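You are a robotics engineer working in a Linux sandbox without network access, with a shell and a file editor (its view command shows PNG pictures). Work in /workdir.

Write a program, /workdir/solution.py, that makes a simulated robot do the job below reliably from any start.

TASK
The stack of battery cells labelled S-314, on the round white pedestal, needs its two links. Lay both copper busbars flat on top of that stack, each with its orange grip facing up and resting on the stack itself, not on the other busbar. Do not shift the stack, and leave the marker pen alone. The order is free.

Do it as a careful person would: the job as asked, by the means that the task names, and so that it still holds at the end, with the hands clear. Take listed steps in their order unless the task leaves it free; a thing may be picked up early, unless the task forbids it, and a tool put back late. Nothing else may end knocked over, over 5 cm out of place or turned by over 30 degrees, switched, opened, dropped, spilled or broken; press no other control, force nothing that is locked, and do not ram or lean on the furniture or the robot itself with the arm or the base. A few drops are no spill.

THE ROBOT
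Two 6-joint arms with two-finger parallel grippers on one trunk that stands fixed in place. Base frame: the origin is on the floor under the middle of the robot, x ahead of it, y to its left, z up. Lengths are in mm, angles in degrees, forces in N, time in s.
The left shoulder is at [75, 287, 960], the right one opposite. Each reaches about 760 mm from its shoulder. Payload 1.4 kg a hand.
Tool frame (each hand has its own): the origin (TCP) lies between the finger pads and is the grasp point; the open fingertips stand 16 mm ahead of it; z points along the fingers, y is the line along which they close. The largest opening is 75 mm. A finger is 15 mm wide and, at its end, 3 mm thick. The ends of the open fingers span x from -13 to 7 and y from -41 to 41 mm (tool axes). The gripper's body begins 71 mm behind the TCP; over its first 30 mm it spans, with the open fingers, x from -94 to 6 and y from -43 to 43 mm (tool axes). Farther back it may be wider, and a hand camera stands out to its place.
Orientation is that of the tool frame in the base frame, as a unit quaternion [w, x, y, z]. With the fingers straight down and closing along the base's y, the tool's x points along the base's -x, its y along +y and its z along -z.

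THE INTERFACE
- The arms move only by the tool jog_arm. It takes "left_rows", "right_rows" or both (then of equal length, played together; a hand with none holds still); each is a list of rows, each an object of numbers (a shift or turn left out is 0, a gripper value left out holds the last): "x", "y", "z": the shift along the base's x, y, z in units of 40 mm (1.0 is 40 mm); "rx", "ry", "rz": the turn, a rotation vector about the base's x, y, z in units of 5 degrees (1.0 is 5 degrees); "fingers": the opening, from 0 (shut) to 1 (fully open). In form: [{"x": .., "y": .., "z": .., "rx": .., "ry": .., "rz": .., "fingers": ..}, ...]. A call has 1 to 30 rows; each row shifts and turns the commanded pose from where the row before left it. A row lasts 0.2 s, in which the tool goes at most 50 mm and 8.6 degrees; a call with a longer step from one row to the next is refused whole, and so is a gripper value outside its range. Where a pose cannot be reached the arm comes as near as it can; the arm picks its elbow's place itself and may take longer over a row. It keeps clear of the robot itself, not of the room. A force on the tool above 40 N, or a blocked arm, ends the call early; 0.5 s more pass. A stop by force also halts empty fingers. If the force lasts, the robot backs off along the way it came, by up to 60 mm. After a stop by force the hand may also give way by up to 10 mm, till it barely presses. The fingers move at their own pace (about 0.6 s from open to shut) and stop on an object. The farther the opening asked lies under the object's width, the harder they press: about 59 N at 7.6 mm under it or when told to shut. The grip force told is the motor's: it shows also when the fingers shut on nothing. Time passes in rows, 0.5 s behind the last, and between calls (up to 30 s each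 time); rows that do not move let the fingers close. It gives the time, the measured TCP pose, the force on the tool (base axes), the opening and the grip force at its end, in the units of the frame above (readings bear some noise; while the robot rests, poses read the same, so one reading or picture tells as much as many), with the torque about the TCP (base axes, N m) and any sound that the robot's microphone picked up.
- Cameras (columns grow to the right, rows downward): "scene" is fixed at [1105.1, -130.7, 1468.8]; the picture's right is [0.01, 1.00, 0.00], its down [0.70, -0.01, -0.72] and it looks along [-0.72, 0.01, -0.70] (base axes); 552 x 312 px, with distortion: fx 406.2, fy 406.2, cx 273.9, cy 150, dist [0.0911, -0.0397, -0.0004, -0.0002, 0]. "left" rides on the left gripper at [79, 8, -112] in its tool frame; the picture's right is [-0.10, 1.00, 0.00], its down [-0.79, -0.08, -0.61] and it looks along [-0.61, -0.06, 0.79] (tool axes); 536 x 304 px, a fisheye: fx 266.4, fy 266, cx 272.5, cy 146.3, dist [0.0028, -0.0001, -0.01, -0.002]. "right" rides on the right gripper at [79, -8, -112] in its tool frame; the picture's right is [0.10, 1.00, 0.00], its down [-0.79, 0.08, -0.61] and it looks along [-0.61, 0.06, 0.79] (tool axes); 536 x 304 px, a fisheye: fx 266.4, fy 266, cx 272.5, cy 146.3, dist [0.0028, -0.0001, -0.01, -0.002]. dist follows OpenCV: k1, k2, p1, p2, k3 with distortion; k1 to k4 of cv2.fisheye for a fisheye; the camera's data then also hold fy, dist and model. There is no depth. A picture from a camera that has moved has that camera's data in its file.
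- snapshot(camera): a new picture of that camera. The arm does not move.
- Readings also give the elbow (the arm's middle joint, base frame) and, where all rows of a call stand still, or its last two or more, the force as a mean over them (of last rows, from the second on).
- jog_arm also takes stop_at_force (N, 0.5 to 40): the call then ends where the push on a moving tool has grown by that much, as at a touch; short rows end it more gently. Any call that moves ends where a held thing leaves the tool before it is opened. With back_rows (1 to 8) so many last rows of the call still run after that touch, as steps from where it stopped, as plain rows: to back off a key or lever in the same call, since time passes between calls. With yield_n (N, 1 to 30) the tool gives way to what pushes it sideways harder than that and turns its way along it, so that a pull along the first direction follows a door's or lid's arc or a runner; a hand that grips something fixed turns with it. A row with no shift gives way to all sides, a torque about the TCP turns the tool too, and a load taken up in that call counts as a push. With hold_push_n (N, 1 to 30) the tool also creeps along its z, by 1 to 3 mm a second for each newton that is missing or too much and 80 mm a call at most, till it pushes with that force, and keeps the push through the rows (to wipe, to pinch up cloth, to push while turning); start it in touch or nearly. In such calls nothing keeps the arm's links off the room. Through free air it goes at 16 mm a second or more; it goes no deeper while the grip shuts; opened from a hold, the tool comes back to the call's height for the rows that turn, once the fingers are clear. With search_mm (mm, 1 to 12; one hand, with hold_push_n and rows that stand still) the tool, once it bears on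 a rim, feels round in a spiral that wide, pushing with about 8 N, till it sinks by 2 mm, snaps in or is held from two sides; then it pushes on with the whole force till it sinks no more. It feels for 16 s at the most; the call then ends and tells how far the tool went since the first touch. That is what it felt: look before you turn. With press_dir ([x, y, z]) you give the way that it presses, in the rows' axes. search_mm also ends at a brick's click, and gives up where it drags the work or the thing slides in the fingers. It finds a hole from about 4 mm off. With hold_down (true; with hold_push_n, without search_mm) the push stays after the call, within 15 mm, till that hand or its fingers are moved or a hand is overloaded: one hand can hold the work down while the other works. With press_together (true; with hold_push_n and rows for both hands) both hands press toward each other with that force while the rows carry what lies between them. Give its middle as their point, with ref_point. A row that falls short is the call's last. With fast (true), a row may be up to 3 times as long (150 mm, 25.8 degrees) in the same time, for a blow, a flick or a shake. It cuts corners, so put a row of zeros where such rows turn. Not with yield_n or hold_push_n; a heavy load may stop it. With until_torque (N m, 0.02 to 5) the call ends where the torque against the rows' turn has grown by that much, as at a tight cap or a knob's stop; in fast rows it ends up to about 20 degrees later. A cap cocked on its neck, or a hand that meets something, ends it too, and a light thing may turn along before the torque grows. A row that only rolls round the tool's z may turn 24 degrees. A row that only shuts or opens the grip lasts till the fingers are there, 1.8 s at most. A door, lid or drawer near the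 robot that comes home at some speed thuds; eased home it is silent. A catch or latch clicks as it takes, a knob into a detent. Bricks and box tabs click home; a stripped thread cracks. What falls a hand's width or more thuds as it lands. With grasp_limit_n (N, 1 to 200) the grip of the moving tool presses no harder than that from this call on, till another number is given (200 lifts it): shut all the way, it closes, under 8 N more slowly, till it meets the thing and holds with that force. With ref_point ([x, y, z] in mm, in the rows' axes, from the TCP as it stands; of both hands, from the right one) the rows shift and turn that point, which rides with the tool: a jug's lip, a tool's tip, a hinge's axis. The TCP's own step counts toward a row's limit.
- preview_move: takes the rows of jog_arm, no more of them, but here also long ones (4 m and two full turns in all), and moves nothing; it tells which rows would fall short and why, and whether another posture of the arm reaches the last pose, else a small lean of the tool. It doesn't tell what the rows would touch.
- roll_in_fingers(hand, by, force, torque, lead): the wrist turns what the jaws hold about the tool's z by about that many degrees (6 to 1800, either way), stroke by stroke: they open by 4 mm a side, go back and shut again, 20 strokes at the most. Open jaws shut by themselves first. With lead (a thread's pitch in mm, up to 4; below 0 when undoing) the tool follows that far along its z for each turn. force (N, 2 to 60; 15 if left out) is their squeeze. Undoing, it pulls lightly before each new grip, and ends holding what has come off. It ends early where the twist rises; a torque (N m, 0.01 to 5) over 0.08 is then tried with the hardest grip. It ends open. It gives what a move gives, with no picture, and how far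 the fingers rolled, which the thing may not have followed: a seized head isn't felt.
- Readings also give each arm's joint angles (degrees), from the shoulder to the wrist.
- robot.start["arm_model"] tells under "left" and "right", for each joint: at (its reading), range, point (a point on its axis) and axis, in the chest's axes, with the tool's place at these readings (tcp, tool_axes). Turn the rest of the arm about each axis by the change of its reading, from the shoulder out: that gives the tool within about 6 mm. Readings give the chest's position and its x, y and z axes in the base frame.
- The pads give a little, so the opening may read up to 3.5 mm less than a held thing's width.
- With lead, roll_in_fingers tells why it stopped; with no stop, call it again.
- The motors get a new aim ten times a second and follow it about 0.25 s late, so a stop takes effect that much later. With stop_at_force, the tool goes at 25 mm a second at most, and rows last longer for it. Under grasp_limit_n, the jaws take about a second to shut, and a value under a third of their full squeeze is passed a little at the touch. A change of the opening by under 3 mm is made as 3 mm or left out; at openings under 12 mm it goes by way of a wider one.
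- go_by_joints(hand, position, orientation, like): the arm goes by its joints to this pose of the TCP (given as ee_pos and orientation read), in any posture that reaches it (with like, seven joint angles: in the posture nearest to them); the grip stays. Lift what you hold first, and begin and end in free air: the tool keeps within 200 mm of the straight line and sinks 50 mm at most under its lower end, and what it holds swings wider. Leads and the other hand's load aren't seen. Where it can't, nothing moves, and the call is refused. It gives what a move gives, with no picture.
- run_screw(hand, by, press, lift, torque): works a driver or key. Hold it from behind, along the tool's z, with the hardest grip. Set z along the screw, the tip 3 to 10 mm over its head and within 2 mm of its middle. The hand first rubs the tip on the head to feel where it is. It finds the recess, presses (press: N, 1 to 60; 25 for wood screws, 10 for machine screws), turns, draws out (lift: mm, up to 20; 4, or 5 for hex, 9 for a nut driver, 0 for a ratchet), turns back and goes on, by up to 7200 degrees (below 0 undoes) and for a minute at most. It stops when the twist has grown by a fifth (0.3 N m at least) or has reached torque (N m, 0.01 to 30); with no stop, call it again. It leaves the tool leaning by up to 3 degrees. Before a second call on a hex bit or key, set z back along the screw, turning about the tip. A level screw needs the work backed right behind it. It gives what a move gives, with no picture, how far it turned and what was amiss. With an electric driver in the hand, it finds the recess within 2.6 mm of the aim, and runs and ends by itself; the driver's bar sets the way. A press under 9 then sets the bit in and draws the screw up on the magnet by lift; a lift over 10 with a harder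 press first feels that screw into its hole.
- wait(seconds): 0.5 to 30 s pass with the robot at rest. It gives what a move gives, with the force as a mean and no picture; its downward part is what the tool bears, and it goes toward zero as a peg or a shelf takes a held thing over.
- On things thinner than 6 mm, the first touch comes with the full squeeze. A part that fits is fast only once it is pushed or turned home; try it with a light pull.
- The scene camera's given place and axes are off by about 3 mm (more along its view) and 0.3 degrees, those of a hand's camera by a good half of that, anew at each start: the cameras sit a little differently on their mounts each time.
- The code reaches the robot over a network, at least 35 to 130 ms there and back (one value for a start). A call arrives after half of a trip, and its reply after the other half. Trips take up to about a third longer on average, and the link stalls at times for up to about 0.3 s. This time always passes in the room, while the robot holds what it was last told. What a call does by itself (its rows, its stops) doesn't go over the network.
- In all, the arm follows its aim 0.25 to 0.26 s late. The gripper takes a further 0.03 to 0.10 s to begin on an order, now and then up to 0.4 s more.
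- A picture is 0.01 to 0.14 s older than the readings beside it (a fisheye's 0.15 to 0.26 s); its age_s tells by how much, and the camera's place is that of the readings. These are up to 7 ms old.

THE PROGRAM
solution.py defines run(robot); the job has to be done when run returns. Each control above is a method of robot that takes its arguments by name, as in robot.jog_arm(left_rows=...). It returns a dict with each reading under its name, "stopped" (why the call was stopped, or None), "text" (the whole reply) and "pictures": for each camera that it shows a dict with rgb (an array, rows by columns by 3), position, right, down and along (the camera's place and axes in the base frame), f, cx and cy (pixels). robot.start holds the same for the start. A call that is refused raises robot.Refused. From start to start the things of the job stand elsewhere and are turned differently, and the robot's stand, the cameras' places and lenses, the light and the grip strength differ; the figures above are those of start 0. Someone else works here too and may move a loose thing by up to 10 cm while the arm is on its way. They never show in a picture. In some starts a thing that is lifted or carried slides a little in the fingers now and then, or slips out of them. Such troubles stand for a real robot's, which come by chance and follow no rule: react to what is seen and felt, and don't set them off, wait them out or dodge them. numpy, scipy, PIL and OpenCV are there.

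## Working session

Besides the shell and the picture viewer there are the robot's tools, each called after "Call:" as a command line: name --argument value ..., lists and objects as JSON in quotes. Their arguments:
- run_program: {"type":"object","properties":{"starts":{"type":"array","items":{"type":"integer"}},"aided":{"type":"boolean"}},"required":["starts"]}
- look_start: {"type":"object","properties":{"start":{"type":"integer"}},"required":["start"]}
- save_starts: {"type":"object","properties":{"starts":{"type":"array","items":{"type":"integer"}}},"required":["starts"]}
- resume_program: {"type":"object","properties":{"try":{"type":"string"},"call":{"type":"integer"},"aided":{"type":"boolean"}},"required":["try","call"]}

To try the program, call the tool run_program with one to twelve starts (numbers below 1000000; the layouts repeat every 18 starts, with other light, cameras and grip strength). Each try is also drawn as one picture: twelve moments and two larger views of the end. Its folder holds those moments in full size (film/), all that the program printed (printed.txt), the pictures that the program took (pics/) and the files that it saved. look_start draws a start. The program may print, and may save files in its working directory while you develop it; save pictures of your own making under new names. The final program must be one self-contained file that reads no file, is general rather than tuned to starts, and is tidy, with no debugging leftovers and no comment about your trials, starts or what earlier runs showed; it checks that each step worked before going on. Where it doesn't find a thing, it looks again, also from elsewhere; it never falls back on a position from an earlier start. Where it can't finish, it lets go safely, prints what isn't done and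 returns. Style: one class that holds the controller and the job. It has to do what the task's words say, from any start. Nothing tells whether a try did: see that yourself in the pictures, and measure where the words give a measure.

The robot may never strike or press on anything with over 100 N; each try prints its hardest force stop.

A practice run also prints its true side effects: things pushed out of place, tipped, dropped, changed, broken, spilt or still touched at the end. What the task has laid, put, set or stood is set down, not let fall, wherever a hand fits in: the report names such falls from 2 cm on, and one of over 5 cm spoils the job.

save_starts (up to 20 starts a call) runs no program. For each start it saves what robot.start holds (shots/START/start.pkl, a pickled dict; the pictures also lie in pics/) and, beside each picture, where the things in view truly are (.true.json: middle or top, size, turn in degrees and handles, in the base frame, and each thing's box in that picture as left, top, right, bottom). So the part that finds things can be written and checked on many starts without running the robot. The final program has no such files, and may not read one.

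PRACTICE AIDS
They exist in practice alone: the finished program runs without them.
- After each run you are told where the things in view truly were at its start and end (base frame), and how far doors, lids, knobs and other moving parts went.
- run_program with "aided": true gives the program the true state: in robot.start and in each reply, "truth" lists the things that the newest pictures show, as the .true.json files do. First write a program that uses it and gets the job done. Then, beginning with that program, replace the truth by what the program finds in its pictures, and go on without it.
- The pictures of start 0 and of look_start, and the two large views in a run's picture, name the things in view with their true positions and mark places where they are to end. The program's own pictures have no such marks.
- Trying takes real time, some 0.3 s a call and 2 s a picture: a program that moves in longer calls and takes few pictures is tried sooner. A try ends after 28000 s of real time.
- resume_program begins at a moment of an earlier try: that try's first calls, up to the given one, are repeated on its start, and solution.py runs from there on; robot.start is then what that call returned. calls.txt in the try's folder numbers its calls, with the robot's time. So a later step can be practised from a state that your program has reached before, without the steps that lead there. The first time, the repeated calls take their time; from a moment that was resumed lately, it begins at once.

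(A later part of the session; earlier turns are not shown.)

```bash
cd /workdir && cat src/3_plan.py
```

```text
BAR_OUTLINE = np.array([(x, y, 0.0) for x in np.linspace(-1, 1, 7) * BAR_HALF[0] for y in (-BAR_HALF[1], BAR_HALF[1])])
OPENING = {True: 70.0, False: 56.0}         # for a grasp by the grip's ends, or by its sides
LAYING_TILTS = (66.0, 70.0, 74.0, 78.0)


def hand_outline(opening):
    """Points that outline the fingers, body, wrist and camera, in the tool frame."""
    gap = opening / 2
    sections = (((7, -13), gap + 3, 16), ((7, -16), gap + 10, -15), ((7, -20), gap + 24, -50),
                ((6, -44, -94), 45, -71), ((6, -44, -94), 50, -120), ((-9, -79), 35, -190),
                ((50, 91), 22, -100), ((50, 91), 22, -124))
    return np.array([(x, side * y, z) for xs, y, z in sections for x in xs for side in (-1, 0, 1)], float)


def combinations(*options):
    return [grid.ravel() for grid in np.meshgrid(*(np.asarray(o, float) for o in options))]


def lack(value, wanted):
    """The square of what a value lacks."""
    return np.maximum(wanted - value, 0) ** 2


def obstacles(world, but=None):
    things = [Record(p=world.stack.p, yaw=world.stack.yaw, half=STACK_HALF, top=TERMINAL_Z),
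              Record(p=world.pedestal + HOUSING.offset, **vars(HOUSING))]
    things += [Record(p=b.p, yaw=b.yaw, half=BAR_HALF, top=b.p[2] + BAR_HEIGHT) for b in world.bars if b is not but]
    return things + ([world.pen] if world.pen else [])


def clearance(points, things, level=False):
    """The least distance of each set of points from the things; with level, as seen from above."""
    distances = [box_distance(points, t.p, t.yaw, t.half, np.inf if level else t.top).min(-1) for t in things]
    return np.min(distances, 0) if things else np.full(points.shape[:-2], np.inf)


def strain(hand, p, R):
    """What tool poses cost the arm: infinite where it cannot take them."""
    q, stretch = inverse_kinematics(hand, p, R)
    possible = (stretch <= LONGEST_STRETCH) & np.all((q >= JOINT_LOW) & (q <= JOINT_HIGH), -1)
    return np.where(possible, (q[..., 4] ** 2 + q[..., 5] ** 2) / 700, np.inf), stretch


def grasp_poses(bar_p, heading, tilt, by_ends):
    """Tool poses with the fingertips on the tabs (by the ends) or beside the busbar."""
    R = lean(heading, tilt)
    return bar_p + by_ends * TAB_HEIGHT * UP - R @ FINGERTIP, R


def grasp_cost(hand, p, R, by_ends, things):
    effort, stretch = strain(hand, p, R)
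    room = clearance(carried(hand_outline(OPENING[by_ends]), p, R), things)
    return np.where(room > -2, effort + 0.025 * lack(470, stretch) + 0.05 * lack(room, 25), np.inf)


def plan_grasp(world, bar, hand, by_ends):
    """The best way for this hand to take the busbar by the ends of its grip, or by its sides."""
    tilts = (20, 32, 45, 49) if bar.p[2] < STACK_Z else (45, 55) + LAYING_TILTS
    flip, skew, tilt, back = combinations((0, 180), (0, -12, 12), tilts, (0,) if by_ends else (0, 14, 24, 34))
    heading = bar.yaw + flip + 90 * by_ends + skew
    p, R = grasp_poses(bar.p - back[:, None] * direction(heading), heading, tilt, by_ends)
    cost = grasp_cost(hand, p, R, by_ends, obstacles(world, bar))
    cost += np.abs(skew) + 0.012 * back ** 2 + 0.015 * lack(tilt, 45) + (8 * (tilt > 45) if bar.p[2] < STACK_Z else 0)
    cost += strain(hand, p - 50 * direction(heading) + 45 * UP, R)[0] / 4
    i = np.argmin(cost)
    return Record(cost=cost[i], bar=bar, hand=hand, by_ends=by_ends, heading=heading[i], p=p[i], R=R[i],
                  bar_R=turn("Z", bar.yaw + flip[i]))


def nominal_hold(hand):
    """A busbar in the fingers as a grasp by the ends leaves it: its y points ahead."""
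    p, R = grasp_poses(np.zeros(3), 90.0, 45.0, True)
    return Record(hand=hand, by_ends=True, p=-p @ R, R=R.T)


def release_poses(hold, place, yaw, tilt=None):
    """Tool poses that set the held busbar down: flat, or with the hand at that tilt on its near edge."""
    roll = 0 * yaw if tilt is None else np.maximum(tilt - np.degrees(np.arccos(-hold.R[2, 2])), 0)
    bar_R = turn("ZX", np.stack(np.broadcast_arrays(yaw, roll), -1))
    R = bar_R @ hold.R.T
    return place + BAR_HALF[1] * (bar_R[..., 1] - direction(yaw + 90)) - R @ hold.p, R


def seating(stack, place, yaw):
    """How well busbars lie at these places: the leeway of each way to lie flat, and inside the top's edge.

    The ways are between the rows of terminals, along one row, and with just one end up on a row.
    """
    u = np.abs((place - stack.p) @ direction(stack.yaw))
    along, across = np.abs(direction(yaw - stack.yaw)[..., :2] * BAR_HALF).T
    inner, outer = TERMINAL_ROW
    ways = (inner - u - along - across, np.minimum(u - inner, outer - u),
            np.min([u + along - across - inner, u - along - across + inner, inner - u - 10], 0))
    return np.array(ways), margin_on_stack(stack, carried(BAR_OUTLINE, place, turn("Z", yaw))).min(-1)


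def bearing_height(stack, place, yaw):
    """The height at which the near edge of a busbar meets the stack's top."""
    edge = place + BAR_OUTLINE[::2] @ turn("Z", yaw).T
    u = np.abs((edge - stack.p) @ direction(stack.yaw))
    return TERMINAL_Z if np.any((u > TERMINAL_ROW[0]) & (u < TERMINAL_ROW[1])) else CELL_Z


def plan_slot(world, hold, least_tilt=0.0):
    """Where on the stack the held busbar goes; a first one leaves room for the second on its near side."""
    stack, laid = world.stack, [t for t in obstacles(world)[2:] if t.top > TERMINAL_Z]
    across, pitch = bearing(stack.p - FOOT[hold.hand]) - 90, 2.5
    grid = np.meshgrid(across + wrap(stack.yaw - across, 5) + np.arange(-45, 46, 5), np.arange(-65, 50, pitch),
                       np.arange(-36, 37, 4), indexing="ij")
    yaw, ahead, aside = (values.ravel() for values in grid)
    place = stack.p + ahead[:, None] * direction(yaw + 90) + aside[:, None] * direction(yaw)
    ways, margin = seating(stack, place, yaw)
    gap = clearance(carried(BAR_OUTLINE, place, turn("Z", yaw)), laid, level=True)
    footing = (0.4 * lack(ways, 8) + [[0], [1], [6]]).min(0) + 0.06 * lack(margin, 14) + 0.15 * lack(gap, 16)
    footing += 0.001 * (ahead ** 2 + aside ** 2)
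    usable = np.flatnonzero((margin > -10) & (gap > 3) & (footing < footing.min() + 60))
    cost, tilts = np.full(len(yaw), np.inf), np.zeros(len(yaw))
    for tilt in sorted({max(t, least_tilt) for t in LAYING_TILTS}) if len(usable) else ():
        p, R = release_poses(hold, place[usable], yaw[usable], tilt)
        effort, stretch = strain(hold.hand, p, R)
        points = carried(hand_outline(60.0), p, R)
        total = footing[usable] + effort + 0.02 * lack(482, stretch) + 0.03 * lack(66, tilt)
        total += 0.1 * lack(clearance(points[:, -12:], obstacles(world)[:1]), 32) + 0.2 * lack(clearance(points, laid), 8)
        better = total < cost[usable]
        cost[usable[better]], tilts[usable[better]] = total[better], tilt
    if not laid:
        cost = cost.reshape(grid[0].shape)
        line_best, second = cost.min(2), np.full(cost.shape[:2], 200.0)
        for lines in range(13, 36):
            squeeze = 0.15 * lack(lines * pitch - 2 * BAR_HALF[1], 16)
            second[:, lines:] = np.minimum(second[:, lines:], line_best[:, :-lines] + squeeze)
        cost = (cost + second[..., None]).ravel()
    i = np.argmin(cost)
    return Record(cost=cost[i], p=np.r_[place[i, :2], bearing_height(stack, place[i], yaw[i])], yaw=yaw[i], tilt=tilts[i])


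def plan_spot(world, hold, layer, near):
    """A free place in view on the pedestal from which the laying hand can take the held busbar by its ends."""
    steps = np.arange(-300, 301, 20)
    x, y, yaw = combinations(steps, steps, np.arange(0, 360, 12))
    place = world.pedestal + np.c_[x, y, 0 * x]
    cost = strain(hold.hand, *release_poses(hold, place, yaw))[0] + 0.01 * lack(PEDESTAL_RADIUS - np.hypot(x, y), 110)
    keep = np.isfinite(cost) & (np.hypot(x, y) < PEDESTAL_RADIUS - 60)
    if not keep.any():
        return Record(cost=np.inf)
    place, yaw, things = place[keep], yaw[keep], obstacles(world)
    cost = grasp_cost(hold.hand, *release_poses(hold, place, yaw), hold.by_ends, things) + cost[keep] / 2
    cost += np.min([grasp_cost(layer, *grasp_poses(place, yaw + side, 45.0, True), True, things) for side in (-90, 90)], 0)
    room = clearance(carried(BAR_OUTLINE, place, turn("Z", yaw)), things, level=True)
    cost += np.where(room > 15, 0.02 * lack(room, 65), np.inf)
    around = carried(BAR_OUTLINE * (1.4, 2.6, 1), place, turn("Z", yaw))
    behind_stack, in_view = sample(world.view, stack_mask(world.view, world.stack), around)
    cost += 40 * np.maximum(behind_stack, ~in_view).mean(1)
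    cost += 0.02 * np.linalg.norm(place - near, axis=1) + 0.02 * np.linalg.norm(place - world.stack.p, axis=1)
    i = np.argmin(cost)
    return Record(cost=cost[i], p=place[i], yaw=yaw[i], tilt=None)


def route(start, goal, outline, things, headroom, lowest):
    """Poses from start to goal: straight as seen from above, and as low as clears the things on the way."""
    (p0, R0), (p1, R1) = start, goal
    spin = rotation_vector(R1 @ R0.T)
    count = int(max(np.linalg.norm((p1 - p0)[:2]) / 20, np.linalg.norm(spin) / 5)) + 2
    part = np.linspace(0, 1, count)[:, None]
    p, R = p0 + part * (p1 - p0), from_rotation_vector(part * spin) @ R0
    points = carried(outline, 0 * p, R)
    ground = np.full(points.shape[:-1], PEDESTAL_Z)
    for t in things:
        near = box_distance(points + p[:, None], t.p, t.yaw, t.half, np.inf) < 22
        ground[near] = np.maximum(ground[near], t.top)
    height = np.maximum((ground + headroom - points[..., 2]).max(1), lowest)
    height[[0, -1]] = np.maximum(height, p[:, 2])[[0, -1]]
    apart = np.abs(np.arange(count)[:, None] - np.arange(count))
    p[:, 2] = (height - 22 * np.maximum(apart - 1, 0)).max(1)
    return list(zip(p, R))
```

```bash
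cd /workdir && cat src/4_job.py; cat dev/debug.py dev/build.sh dev/lib.py dev/sum.py
```

```text
class Setback(Exception):
    """A step did not go as planned; the job looks again and goes on from there."""


class BusbarJob:
    """The controller of the two arms, and the job that they do."""

    def __init__(self, robot):
        self.robot, self.state = robot, robot.start
        self.aim = {hand: self.pose(hand) for hand in HANDS}        # the commanded poses
        self.sense = {hand: np.zeros(6) for hand in HANDS}          # the way each joint last went
        self.resting = set()
        self.world = Record(view=None, pedestal=None, stack=None, pen=None, bars=[])
        self.hold = None                                            # the busbar in hand, in the tool frame
        self.layer = None                                           # the hand that works on the stack
        self.offset = Record(p=np.zeros(3), yaw=0.0, tilt=0.0)      # there: arm's readings less the picture's
        self.failed_grasps = []

    # Moving

    def pose(self, hand):
        w, x, y, z = self.state[hand + "_orientation"]
        return np.array(self.state[hand + "_ee_pos"], float), Rotation.from_quat([x, y, z, w]).as_matrix()

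    @staticmethod
    def dead_band(q):
        """How far each joint stays behind its aim, held by its friction."""
        return np.array([0.2, max(0.5, 0.3 + 0.85 * np.sin(np.radians(q[1]))), 0.5, 0.5, 0.3, 0.3])

    def command(self, hand, aims, opening=None):
        """Lead the commanded pose through these aims, and let the arm settle."""
        rows = []
        for aim in aims:
            last, self.aim[hand] = self.aim[hand], aim
            row = np.r_[(aim[0] - last[0]) / 40, rotation_vector(aim[1] @ last[1].T) / 5]
            pieces = int(max(np.linalg.norm(row[:3]) / 1.2, np.linalg.norm(row[3:]) / 1.65)) + 1
            rows += [dict(zip(("x", "y", "z", "rx", "ry", "rz"), (row / pieces).tolist())) for _ in range(pieces)]
        rows.append({"x": 0.0})
        if opening is not None:
            rows[0]["fingers"] = opening / FULL_OPENING
        self.resting.discard(hand)
        for first in range(0, len(rows), 30):
            self.state = self.robot.jog_arm(**{hand + "_rows": rows[first:first + 30]})
            if self.state["stopped"]:
                self.aim[hand], self.sense[hand] = self.pose(hand), np.zeros(6)
                raise Setback(self.state["stopped"])

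    def move(self, hand, poses, step=35.0, trim=False, opening=None):
        """Go through these poses, aiming ahead by each joint's dead band; trim also makes up for the present error."""
        p, R = self.pose(hand)
        q, sense = inverse_kinematics(hand, p, R)[0], self.sense[hand]
        error = inverse_kinematics(hand, *self.aim[hand])[0] - q - sense * self.dead_band(q)
        error = np.clip(error, -1.5, 1.5) * trim
        aims = []
        for goal_p, goal_R in poses:
            shift, spin = goal_p - p, rotation_vector(goal_R @ R.T)
            count = int(max(np.linalg.norm(shift) / step, np.linalg.norm(spin) / 6.0)) + 1
            for part in np.arange(1, count + 1) / count:
                before, q = q, inverse_kinematics(hand, p + part * shift, from_rotation_vector(part * spin) @ R)[0]
                q = np.clip(q, JOINT_LOW, JOINT_HIGH)
                sense = np.clip(sense + (q - before) / 0.15, -1, 1)
                aims.append(forward_kinematics(hand, q + sense * self.dead_band(q) + error))
            p, R = goal_p, goal_R
        self.sense[hand] = sense
        self.command(hand, aims, opening)

    def travel(self, hand, p, R, opening=None):
        """Go to a pose in free air: an empty hand high above everything, a loaded one just clear of it."""
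        outline, things, headroom, lowest = hand_outline(FULL_OPENING), [], HEADROOM, CRUISE_Z
        loaded = self.hold is not None and self.hold.hand == hand
        if loaded:
            outline = np.vstack([outline, carried(BAR_OUTLINE, self.hold.p, self.hold.R)])
            things, headroom, lowest = obstacles(self.world), HEADROOM + self.hold.sag, PEDESTAL_Z
        poses = route(self.pose(hand), (p, R), outline, things, headroom, lowest) + [(p, R)]
        self.move(hand, poses, step=22.0 if loaded else 35.0, opening=opening)
        reached = forward_kinematics(hand, inverse_kinematics(hand, p, R)[0])[0]
        if np.linalg.norm(self.pose(hand)[0] - reached) > 25:
            self.aim[hand] = self.pose(hand)
            raise Setback(f"the {hand} hand did not get where it was sent")

    def rest(self, hand):
        """Put the open hand away in front of its shoulder."""
        if hand not in self.resting:
            self.travel(hand, FOOT[hand] + (230.0, 0.0, 70.0), lean(0.0, 20.0))
            self.resting.add(hand)

    def set_fingers(self, hand, opening):
        self.command(hand, [], opening)
        return self.state[hand + "_gripper_width"]

    def within_reach(self, hand, p, R, most):
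        """Lean the hand farther forward about its fingertips, by most degrees at most, till the arm reaches."""
        leant = from_rotation_vector(np.outer(np.arange(most + 1), direction(bearing(R[:, 2]) - 90))) @ R
        places = p + (R - leant) @ FINGERTIP
        i = np.argmin(np.maximum(inverse_kinematics(hand, places, leant)[1], LONGEST_STRETCH - 3))
        return places[i], leant[i]

    def touch_down(self, hand, p, R, start, step, steps):
        """Lower the hand from start above this pose till it no longer follows for so many steps; then ease the push."""
        heights = []
        for above in np.arange(start, -start - 20, -step):
            self.move(hand, [(p + above * UP, R)], step=8.0)
            heights.append(self.pose(hand)[0][2])
            if len(heights) > steps and heights[-1 - steps] - heights[-1] < 0.35 * step * steps and above < start / 2:
                self.ease(hand)
                return
        raise Setback("the hand met nothing where it was to touch down")

    def ease(self, hand):
        self.command(hand, [self.pose(hand)])
        self.sense[hand] = np.zeros(6)

    # Looking

    def look(self, camera):
        """A new view, with the pixels marked that a working hand covers."""
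        view = make_view(self.robot.snapshot(camera=camera)["pictures"][camera])
        if camera in HANDS:
            view.covered = view.grey < 0.3 * view.level
            return view
        for hand in set(HANDS) - self.resting:
            outline = hand_outline(FULL_OPENING)
            if self.hold is not None and self.hold.hand == hand:
                outline = np.vstack([outline, carried(BAR_OUTLINE * (1.2, 1.8, 1), self.hold.p, self.hold.R)])
            view.covered |= grow(outline_mask(view, carried(outline, *self.pose(hand))), 5)
        return view

    def look_around(self):
        """Views of the pedestal from the hand cameras."""
        for hand in ("right", "left"):
            for swing in (30.0, 12.0, 48.0):
                heading = -np.sign(FOOT[hand][1]) * swing
                self.travel(hand, FOOT[hand] + 330 * direction(heading) + 65 * UP, lean(heading, 12.0), FULL_OPENING)
                yield self.look(hand)
            self.rest(hand)

    def survey(self):
        """Find everything anew, with the arms out of the way."""
        world = self.world
        for hand in HANDS:
            self.rest(hand)
        world.view = self.look("scene")
        if world.pedestal is None:
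            world.pedestal = find_pedestal(world.view)
        if world.pedestal is None:
            raise Setback("the pedestal was not found")
        world.stack = find_stack(world.view, world.pedestal, PEDESTAL_RADIUS - 25)
        if world.stack is None:
            raise Setback("the stack was not found")
        world.pen = find_pen(world.view, world.pedestal, world.stack) or world.pen
        world.bars = find_bars(world.view, world.pedestal, world.stack)
        if len(world.bars) < 2 and not self.unlaid():
            self.search_bars()

    def search_bars(self):
        """Look with the hand cameras for a busbar that the scene camera does not show."""
        world = self.world
        for view in self.look_around():
            stack = find_stack(view, world.stack.p, 90)
            if stack:
                seen, known = (v / np.linalg.norm(v) for v in (stack.p - view.position, world.stack.p - view.position))
                view.axes = view.axes @ Rotation.from_rotvec(np.cross(seen, known)).as_matrix().T
            for bar in find_bars(view, world.pedestal, world.stack):
                if bar.seen > 0.5 and bar.p[2] < STACK_Z and len(world.bars) < 2:
                    world.bars.append(bar)
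            if self.unlaid():
                break

    def moved_since_survey(self):
        """Take in what the scene camera shows around a working hand; tell whether something lies elsewhere now."""
        world, view = self.world, self.look("scene")
        stack = fit_stack(view, world.stack.p, world.stack.yaw)
        if stack is None or stack.score < 0.75:
            stack = find_stack(view, world.stack.p, 130)
        moved = bool(stack) and stack.score > 0.8 and not self.same_place(stack, world.stack)
        if moved:
            world.stack = stack
        pen = find_pen(view, world.pedestal, world.stack)
        if pen and world.pen and not self.is_hidden(view, world.pen.cap) and np.linalg.norm(pen.cap - world.pen.cap) > 20:
            world.pen, moved = pen, True
        found = [bar for bar in find_bars(view, world.pedestal, world.stack) if bar.misfit < 0.3 and bar.seen > 0.7]
        new = [bar for bar in found if not any(self.same_place(bar, old) for old in world.bars)]
        for old in list(world.bars):
            if new and not self.is_hidden(view, old.p) and not any(self.same_place(bar, old) for bar in found):
                world.bars = [bar for bar in world.bars if bar is not old] + [new.pop()]
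                moved = True
        return moved

    @staticmethod
    def same_place(a, b):
        return np.linalg.norm(a.p - b.p) < 7 and abs(wrap(a.yaw - b.yaw, 180)) < 7

    @staticmethod
    def is_hidden(view, point):
        covered, in_view = sample(view, view.covered, point[None, None])
        return covered.item() > 0 or not in_view.item()

    def is_laid(self, bar):
        """Whether this busbar lies on the stack's top, and off the other one."""
        outline = carried(BAR_OUTLINE, bar.p, bar.R)
        others = [t for t in obstacles(self.world, bar)[2:] if t.top > TERMINAL_Z]
        return (bar.p[2] == STACK_Z and bar.misfit < 0.35 and clearance(outline, others, level=True) > -1
                and margin_on_stack(self.world.stack, outline).min() > -8)

    def unlaid(self):
        return [bar for bar in self.world.bars if not self.is_laid(bar)]

    # Handling a busbar

    def choose_grasp(self):
        """The easiest grasp on any busbar left; one that needs no setting down in between comes first."""
        world = self.world
        if not any(self.is_laid(bar) for bar in world.bars) or self.layer is None:
            self.layer = min(HANDS, key=lambda hand: plan_slot(world, nominal_hold(hand)).cost)
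        grasps = [plan_grasp(world, bar, hand, by_ends) for bar in self.unlaid() for hand in HANDS for by_ends in (True, False)]
        for grasp in grasps:
            grasp.cost += 14 * (grasp.hand != self.layer or not grasp.by_ends)
            grasp.cost += 20 * sum(old.hand == grasp.hand and old.by_ends == grasp.by_ends
                                   and self.same_place(old.bar, grasp.bar) for old in self.failed_grasps)
        grasp = min(grasps, key=lambda grasp: grasp.cost)
        if not np.isfinite(grasp.cost):
            raise Setback("no hand can reach the busbar")
        return grasp

    def sight(self, grasp, expected, slack):
        """The busbar to be grasped as the hand camera shows it, in the frame of the arm's readings."""
        view, twist = self.look(grasp.hand), expected.R @ grasp.bar_R.T
        others = [Record(p=expected.p + twist @ (bar.p - grasp.bar.p), R=twist @ bar.R)
                  for bar in self.world.bars if bar is not grasp.bar]
        bar = locate_bar(view, expected.p, expected.R, (slack,) * 3 + (4, 4, 8), view.covered, others)
        if bar is None or np.linalg.norm(rotation_vector(bar.R @ grasp.bar_R.T)) > 20:
            raise Setback("the busbar is not where it was seen")
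        return bar

    def approach(self, grasp):
        """Guide the open fingers round the grip by the hand camera; gives the busbar as last seen."""
        hand, ahead = grasp.hand, direction(grasp.heading)
        wanted = grasp.p - grasp.bar.p
        self.travel(hand, grasp.p - 50 * ahead + 45 * UP, grasp.R, OPENING[grasp.by_ends])
        if self.moved_since_survey():
            raise Setback("something has been moved")
        bar = self.sight(grasp, Record(p=grasp.bar.p, R=grasp.bar_R), 20)
        for touching in (False, True) * 3:
            p, twist = self.pose(hand)[0], bar.R @ grasp.bar_R.T
            stand_off = -2 * ahead if touching else 22 * UP - 8 * ahead
            goal = self.within_reach(hand, p + wanted + stand_off - (p - bar.p) @ twist, twist @ grasp.R, 6)
            if touching:
                self.touch_down(hand, *goal, start=3.0, step=3.5, steps=1)
            else:
                self.move(hand, [goal], step=10.0)
            shift = self.pose(hand)[0] - p
            bar = self.sight(grasp, Record(p=bar.p + shift - twist @ shift, R=bar.R), 10)
            (p, R), twist = self.pose(hand), bar.R @ grasp.bar_R.T
            miss = ((p + R @ FINGERTIP - bar.p) @ twist - wanted - grasp.R @ FINGERTIP) @ turn("Z", grasp.heading)
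            if touching and np.all(np.abs(miss) < (6.5, 8, 7)):
                return bar
        raise Setback("the fingers did not get round the grip")

    def take(self, grasp):
        """Grasp a busbar and lift it."""
        hand = grasp.hand
        self.failed_grasps.append(grasp)
        bar = self.approach(grasp)
        width = self.set_fingers(hand, 0.0)
        if abs(width - 2 * GRIP_HALF[0 if grasp.by_ends else 1]) > 7:
            raise Setback("the fingers did not close on the grip")
        self.failed_grasps.pop()
        p, R = self.pose(hand)
        twist = R.T @ turn("Z", bar.yaw) @ bar.R.T @ R      # the hand's true axes in those that are read
        self.hold = Record(hand=hand, by_ends=grasp.by_ends, twist=twist, sag=bar.p[2] - grasp.bar.p[2],
                           p=twist @ ((bar.p - p) @ R * (1, 0, 1)), R=twist @ R.T @ bar.R)
        self.world.bars = [other for other in self.world.bars if other is not grasp.bar]
        self.move(hand, [(p + HEADROOM * UP, R)], step=10.0)
        self.check_hold()

    def still_holding(self):
        return self.hold is not None and self.state[self.hold.hand + "_gripper_width"] > 15

    def check_hold(self):
        """Measure how the busbar sits in the fingers now."""
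        hold = self.hold
        view, (p, R) = self.look(hold.hand), self.pose(hold.hand)
        R = R @ hold.twist.T
        bar = locate_bar(view, p + R @ hold.p, R @ hold.R, (8, 8, 8, 10, 10, 10), view.covered)
        if not self.still_holding():
            raise Setback("the busbar has left the fingers")
        if bar:
            hold.p, hold.R = (bar.p - p) @ R, R.T @ bar.R

    def let_go(self):
        """Open the fingers on the busbar that has been set down, and lift them off it."""
        hand, self.hold = self.hold.hand, None
        self.set_fingers(hand, min(self.state[hand + "_gripper_width"] + 18, FULL_OPENING))
        p, R = self.pose(hand)
        self.move(hand, [(p + 30 * UP, R)], step=8.0)

    def hover(self, plan):
        """Carry the busbar to just above the place that plan gives, and plan anew if things have changed."""
        for _ in range(3):
            target = plan()
            if not np.isfinite(target.cost):
                raise Setback("there is no place for the busbar within reach")
            p, R = self.release_pose(target)
            self.travel(self.hold.hand, p + HEADROOM * UP, R)
            before = self.hold.R
            self.check_hold()
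            if not self.moved_since_survey() and np.linalg.norm(rotation_vector(self.hold.R @ before.T)) < 10:
                break
        return target

    def release_pose(self, target):
        if target.tilt is None:
            return release_poses(self.hold, target.p + self.hold.sag * UP, target.yaw)
        place = target.p + self.offset.p + self.hold.sag * UP
        while True:
            p, R = release_poses(self.hold, place, target.yaw + self.offset.yaw, target.tilt)
            if target.tilt >= 82 or inverse_kinematics(self.hold.hand, p, R)[1] < LONGEST_STRETCH - 3:
                return p, R
            target.tilt += 1

    def set_aside(self):
        """Set the busbar down on the pedestal, where the laying hand can take it by its ends."""
        hand = self.hold.hand
        spot = self.hover(lambda: plan_spot(self.world, self.hold, self.layer, self.pose(hand)[0]))
        self.touch_down(hand, *self.release_pose(spot), start=12.0, step=4.0, steps=2)
        self.let_go()

    def measure_held(self, slot):
        """Where the scene camera shows that the busbar, touching the stack, will come to lie."""
        view, (p, R) = self.look("scene"), self.pose(self.hold.hand)
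        bar = Record(p=p + R @ self.hold.p - self.offset.p, R=turn("Z", -self.offset.yaw) @ R @ self.hold.R)
        fingers, height = view.covered & (view.grey < 0.45 * view.level), slot.p[2]
        for _ in range(2):
            origin = np.r_[bar.p[:2], height + BAR_HALF[1] * abs(bar.R[2, 1])]
            bar = locate_bar(view, origin, bar.R, (14, 14, 0, 0, 0, 10), fingers, self.world.bars)
            if bar is None:
                return None
            place = bar.p + BAR_HALF[1] * (direction(bar.yaw + 90) - bar.R[:, 1])
            height = bearing_height(self.world.stack, place, bar.yaw)
        return Record(p=place, yaw=bar.yaw, misfit=bar.misfit)

    def correct(self, slot, bar):
        """Take the held busbar's miss of its slot into the offset; gives how much it matters."""
        miss, turned = (bar.p - slot.p) * (1, 1, 0), wrap(bar.yaw - slot.yaw)
        self.offset.p, self.offset.yaw = self.offset.p - miss, self.offset.yaw - turned
        return np.hypot(miss @ direction(slot.yaw + 90), 0.7 * miss @ direction(slot.yaw)) + 0.5 * abs(turned)

    def lay(self):
        """Set the busbar on the stack, and let go once the scene camera shows it in its slot."""
        hand = self.hold.hand
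        slot = self.hover(lambda: plan_slot(self.world, self.hold, self.offset.tilt))
        for tries in range(5):
            p, R = self.release_pose(slot)
            self.move(hand, [(p + 25 * UP, R)], step=10.0)
            self.touch_down(hand, p, R, start=12.0, step=4.0, steps=2)
            bar = self.measure_held(slot)
            if not self.still_holding():
                raise Setback("the busbar has left the fingers")
            self.offset.tilt = slot.tilt
            self.offset.p[2] += self.pose(hand)[0][2] - p[2]
            if bar is None or self.correct(slot, bar) < 3.5 + tries or tries == 4:
                break
            p, R = self.pose(hand)
            self.move(hand, [(p + 25 * UP, R)], step=10.0)
        self.let_go()

    # The job

    def recover(self):
        """After a setback, an empty hand opens and rises from whatever it was at."""
        if not self.still_holding():
            self.hold = None
            for hand in set(HANDS) - self.resting:
                if self.state[hand + "_gripper_width"] > 3:
                    self.set_fingers(hand, max(self.state[hand + "_gripper_width"], 60.0))

    def step(self):
        """Do the next thing that is needed; gives True once both busbars are seen in place."""
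        if self.hold is None:
            self.survey()
            if not self.unlaid():
                if len(self.world.bars) == 2:
                    return True
                raise Setback("a busbar was not found")
            self.take(self.choose_grasp())
        if self.hold.hand == self.layer and self.hold.by_ends:
            self.lay()
        else:
            self.set_aside()
        return False

    def work(self):
        for _ in range(16):
            try:
                if self.step():
                    print("Both busbars lie on the stack.")
                    return
            except Setback as setback:
                print(f"Setback: {setback}.")
                self.recover()
        print("Not done.")


def run(robot):
    BusbarJob(robot).work()


# ---- development wrapper ----
import functools
np.set_printoptions(precision=1, suppress=True, linewidth=200)
def _truth(job):
    T = job.state.get('truth') or []
    return ' '.join(f"[{t['centre'][0]:.0f} {t['centre'][1]:.0f} {t['centre'][2]:.0f} y{t['yaw']:.0f} t{t['tilt']}]" for t in T if 'bus' in t['name'])
def _wrap(name, show):
    f = getattr(BusbarJob, name)
    @functools.wraps(f)
    def g(self, *a, **k):
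        r = f(self, *a, **k)
        print(f"{self.state['time']:.0f} {name}", show(self, r, *a), _truth(self))
        return r
    setattr(BusbarJob, name, g)
def _bar(b): return 'None' if b is None else f"{b.p} y{b.yaw:.0f} m{b.misfit:.2f} s{b.seen:.2f}"
def _tilt(R): return np.degrees(np.arccos(-R[2, 2]))
def _sight(s, b, g, *a):
    p, R = s.pose(g.hand); tw = b.R @ g.bar_R.T
    miss = ((p + R @ FINGERTIP - b.p) @ tw - (g.p - g.bar.p) - g.R @ FINGERTIP) @ turn('Z', g.heading)
    return f"d{b.p - g.bar.p} E{rotation_vector(tw) @ turn('Z', g.heading)} miss{miss} m{b.misfit:.2f} str{inverse_kinematics(g.hand, p, R)[1]:.0f}"
_wrap('survey', lambda s, r: f"stack {s.world.stack.p[:2]} y{s.world.stack.yaw:.0f} " + ' | '.join(_bar(b) + (f" mg{margin_on_stack(s.world.stack, carried(BAR_OUTLINE, b.p, b.R)).min():.0f}" if b.p[2] > 800 else '') for b in s.world.bars))
_wrap('choose_grasp', lambda s, g: f"{g.hand} ends={g.by_ends} cost {g.cost:.0f} head {g.heading:.0f} tilt {_tilt(g.R):.0f} layer {s.layer}")
_wrap('sight', _sight)
_wrap('check_hold', lambda s, r: f"{s.hold.p} rot{rotation_vector(s.hold.R @ nominal_hold('left').R.T)} w{s.state[s.hold.hand + '_gripper_width']}")
_wrap('hover', lambda s, t, *a: f"{t.p} y{t.yaw:.0f} tilt {t.tilt} cost {t.cost:.0f} err {s.pose(s.hold.hand)[0] - s.release_pose(t)[0] - HEADROOM * UP}")
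_wrap('touch_down', lambda s, r, h, p, R: f"err {s.pose(h)[0] - p} str{inverse_kinematics(h, p, R)[1]:.0f}")
_wrap('correct', lambda s, r, slot, b: f"{r:.1f} {b.p[:2] - slot.p[:2]} m{b.misfit:.2f} off {s.offset.p} {s.offset.yaw:.1f} tilt {slot.tilt}")
_wrap('let_go', lambda s, r: '')
#!/bin/bash
cd /workdir; cat src/0_head.py src/1_geom.py src/2_vision.py src/3_plan.py src/4_job.py > solution.py
[ "$1" = debug ] && cat dev/debug.py >> solution.py
python3 -c "import ast;ast.parse(open('solution.py').read())" && wc -l solution.py
import sys,pickle,json,time,os
for n in ('0_head','1_geom','2_vision','3_plan','4_job'):
    if os.path.exists(f'/workdir/src/{n}.py'): exec(compile(open(f'/workdir/src/{n}.py').read(),n,'exec'))
np.set_printoptions(precision=1,suppress=True,linewidth=200)
def start(s): return pickle.load(open(f'/workdir/shots/{s}/start.pkl','rb'))
def truth(s): return json.load(open(f'/workdir/shots/{s}/pics/000_scene.true.json'))['things']
def picture(path):
    d=json.load(open(path[:-4]+'.json'));d['rgb']=cv2.imread(path)[...,::-1];return d
import sys,glob,re
for d in sorted(glob.glob(f'/workdir/runs/{sys.argv[1]}_*'),key=lambda d:int(d.split('start')[1])):
    L=open(d+'/printed.txt').read().splitlines()
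    print('==',d.split('/')[-1],'lines',len(L))
    for l in L:
        if len(sys.argv)>2 and re.search(sys.argv[2],l) or l.startswith(('Setback','Both','Not','Trace','  File')) or 'Error' in l: print('  ',l[:210])
```

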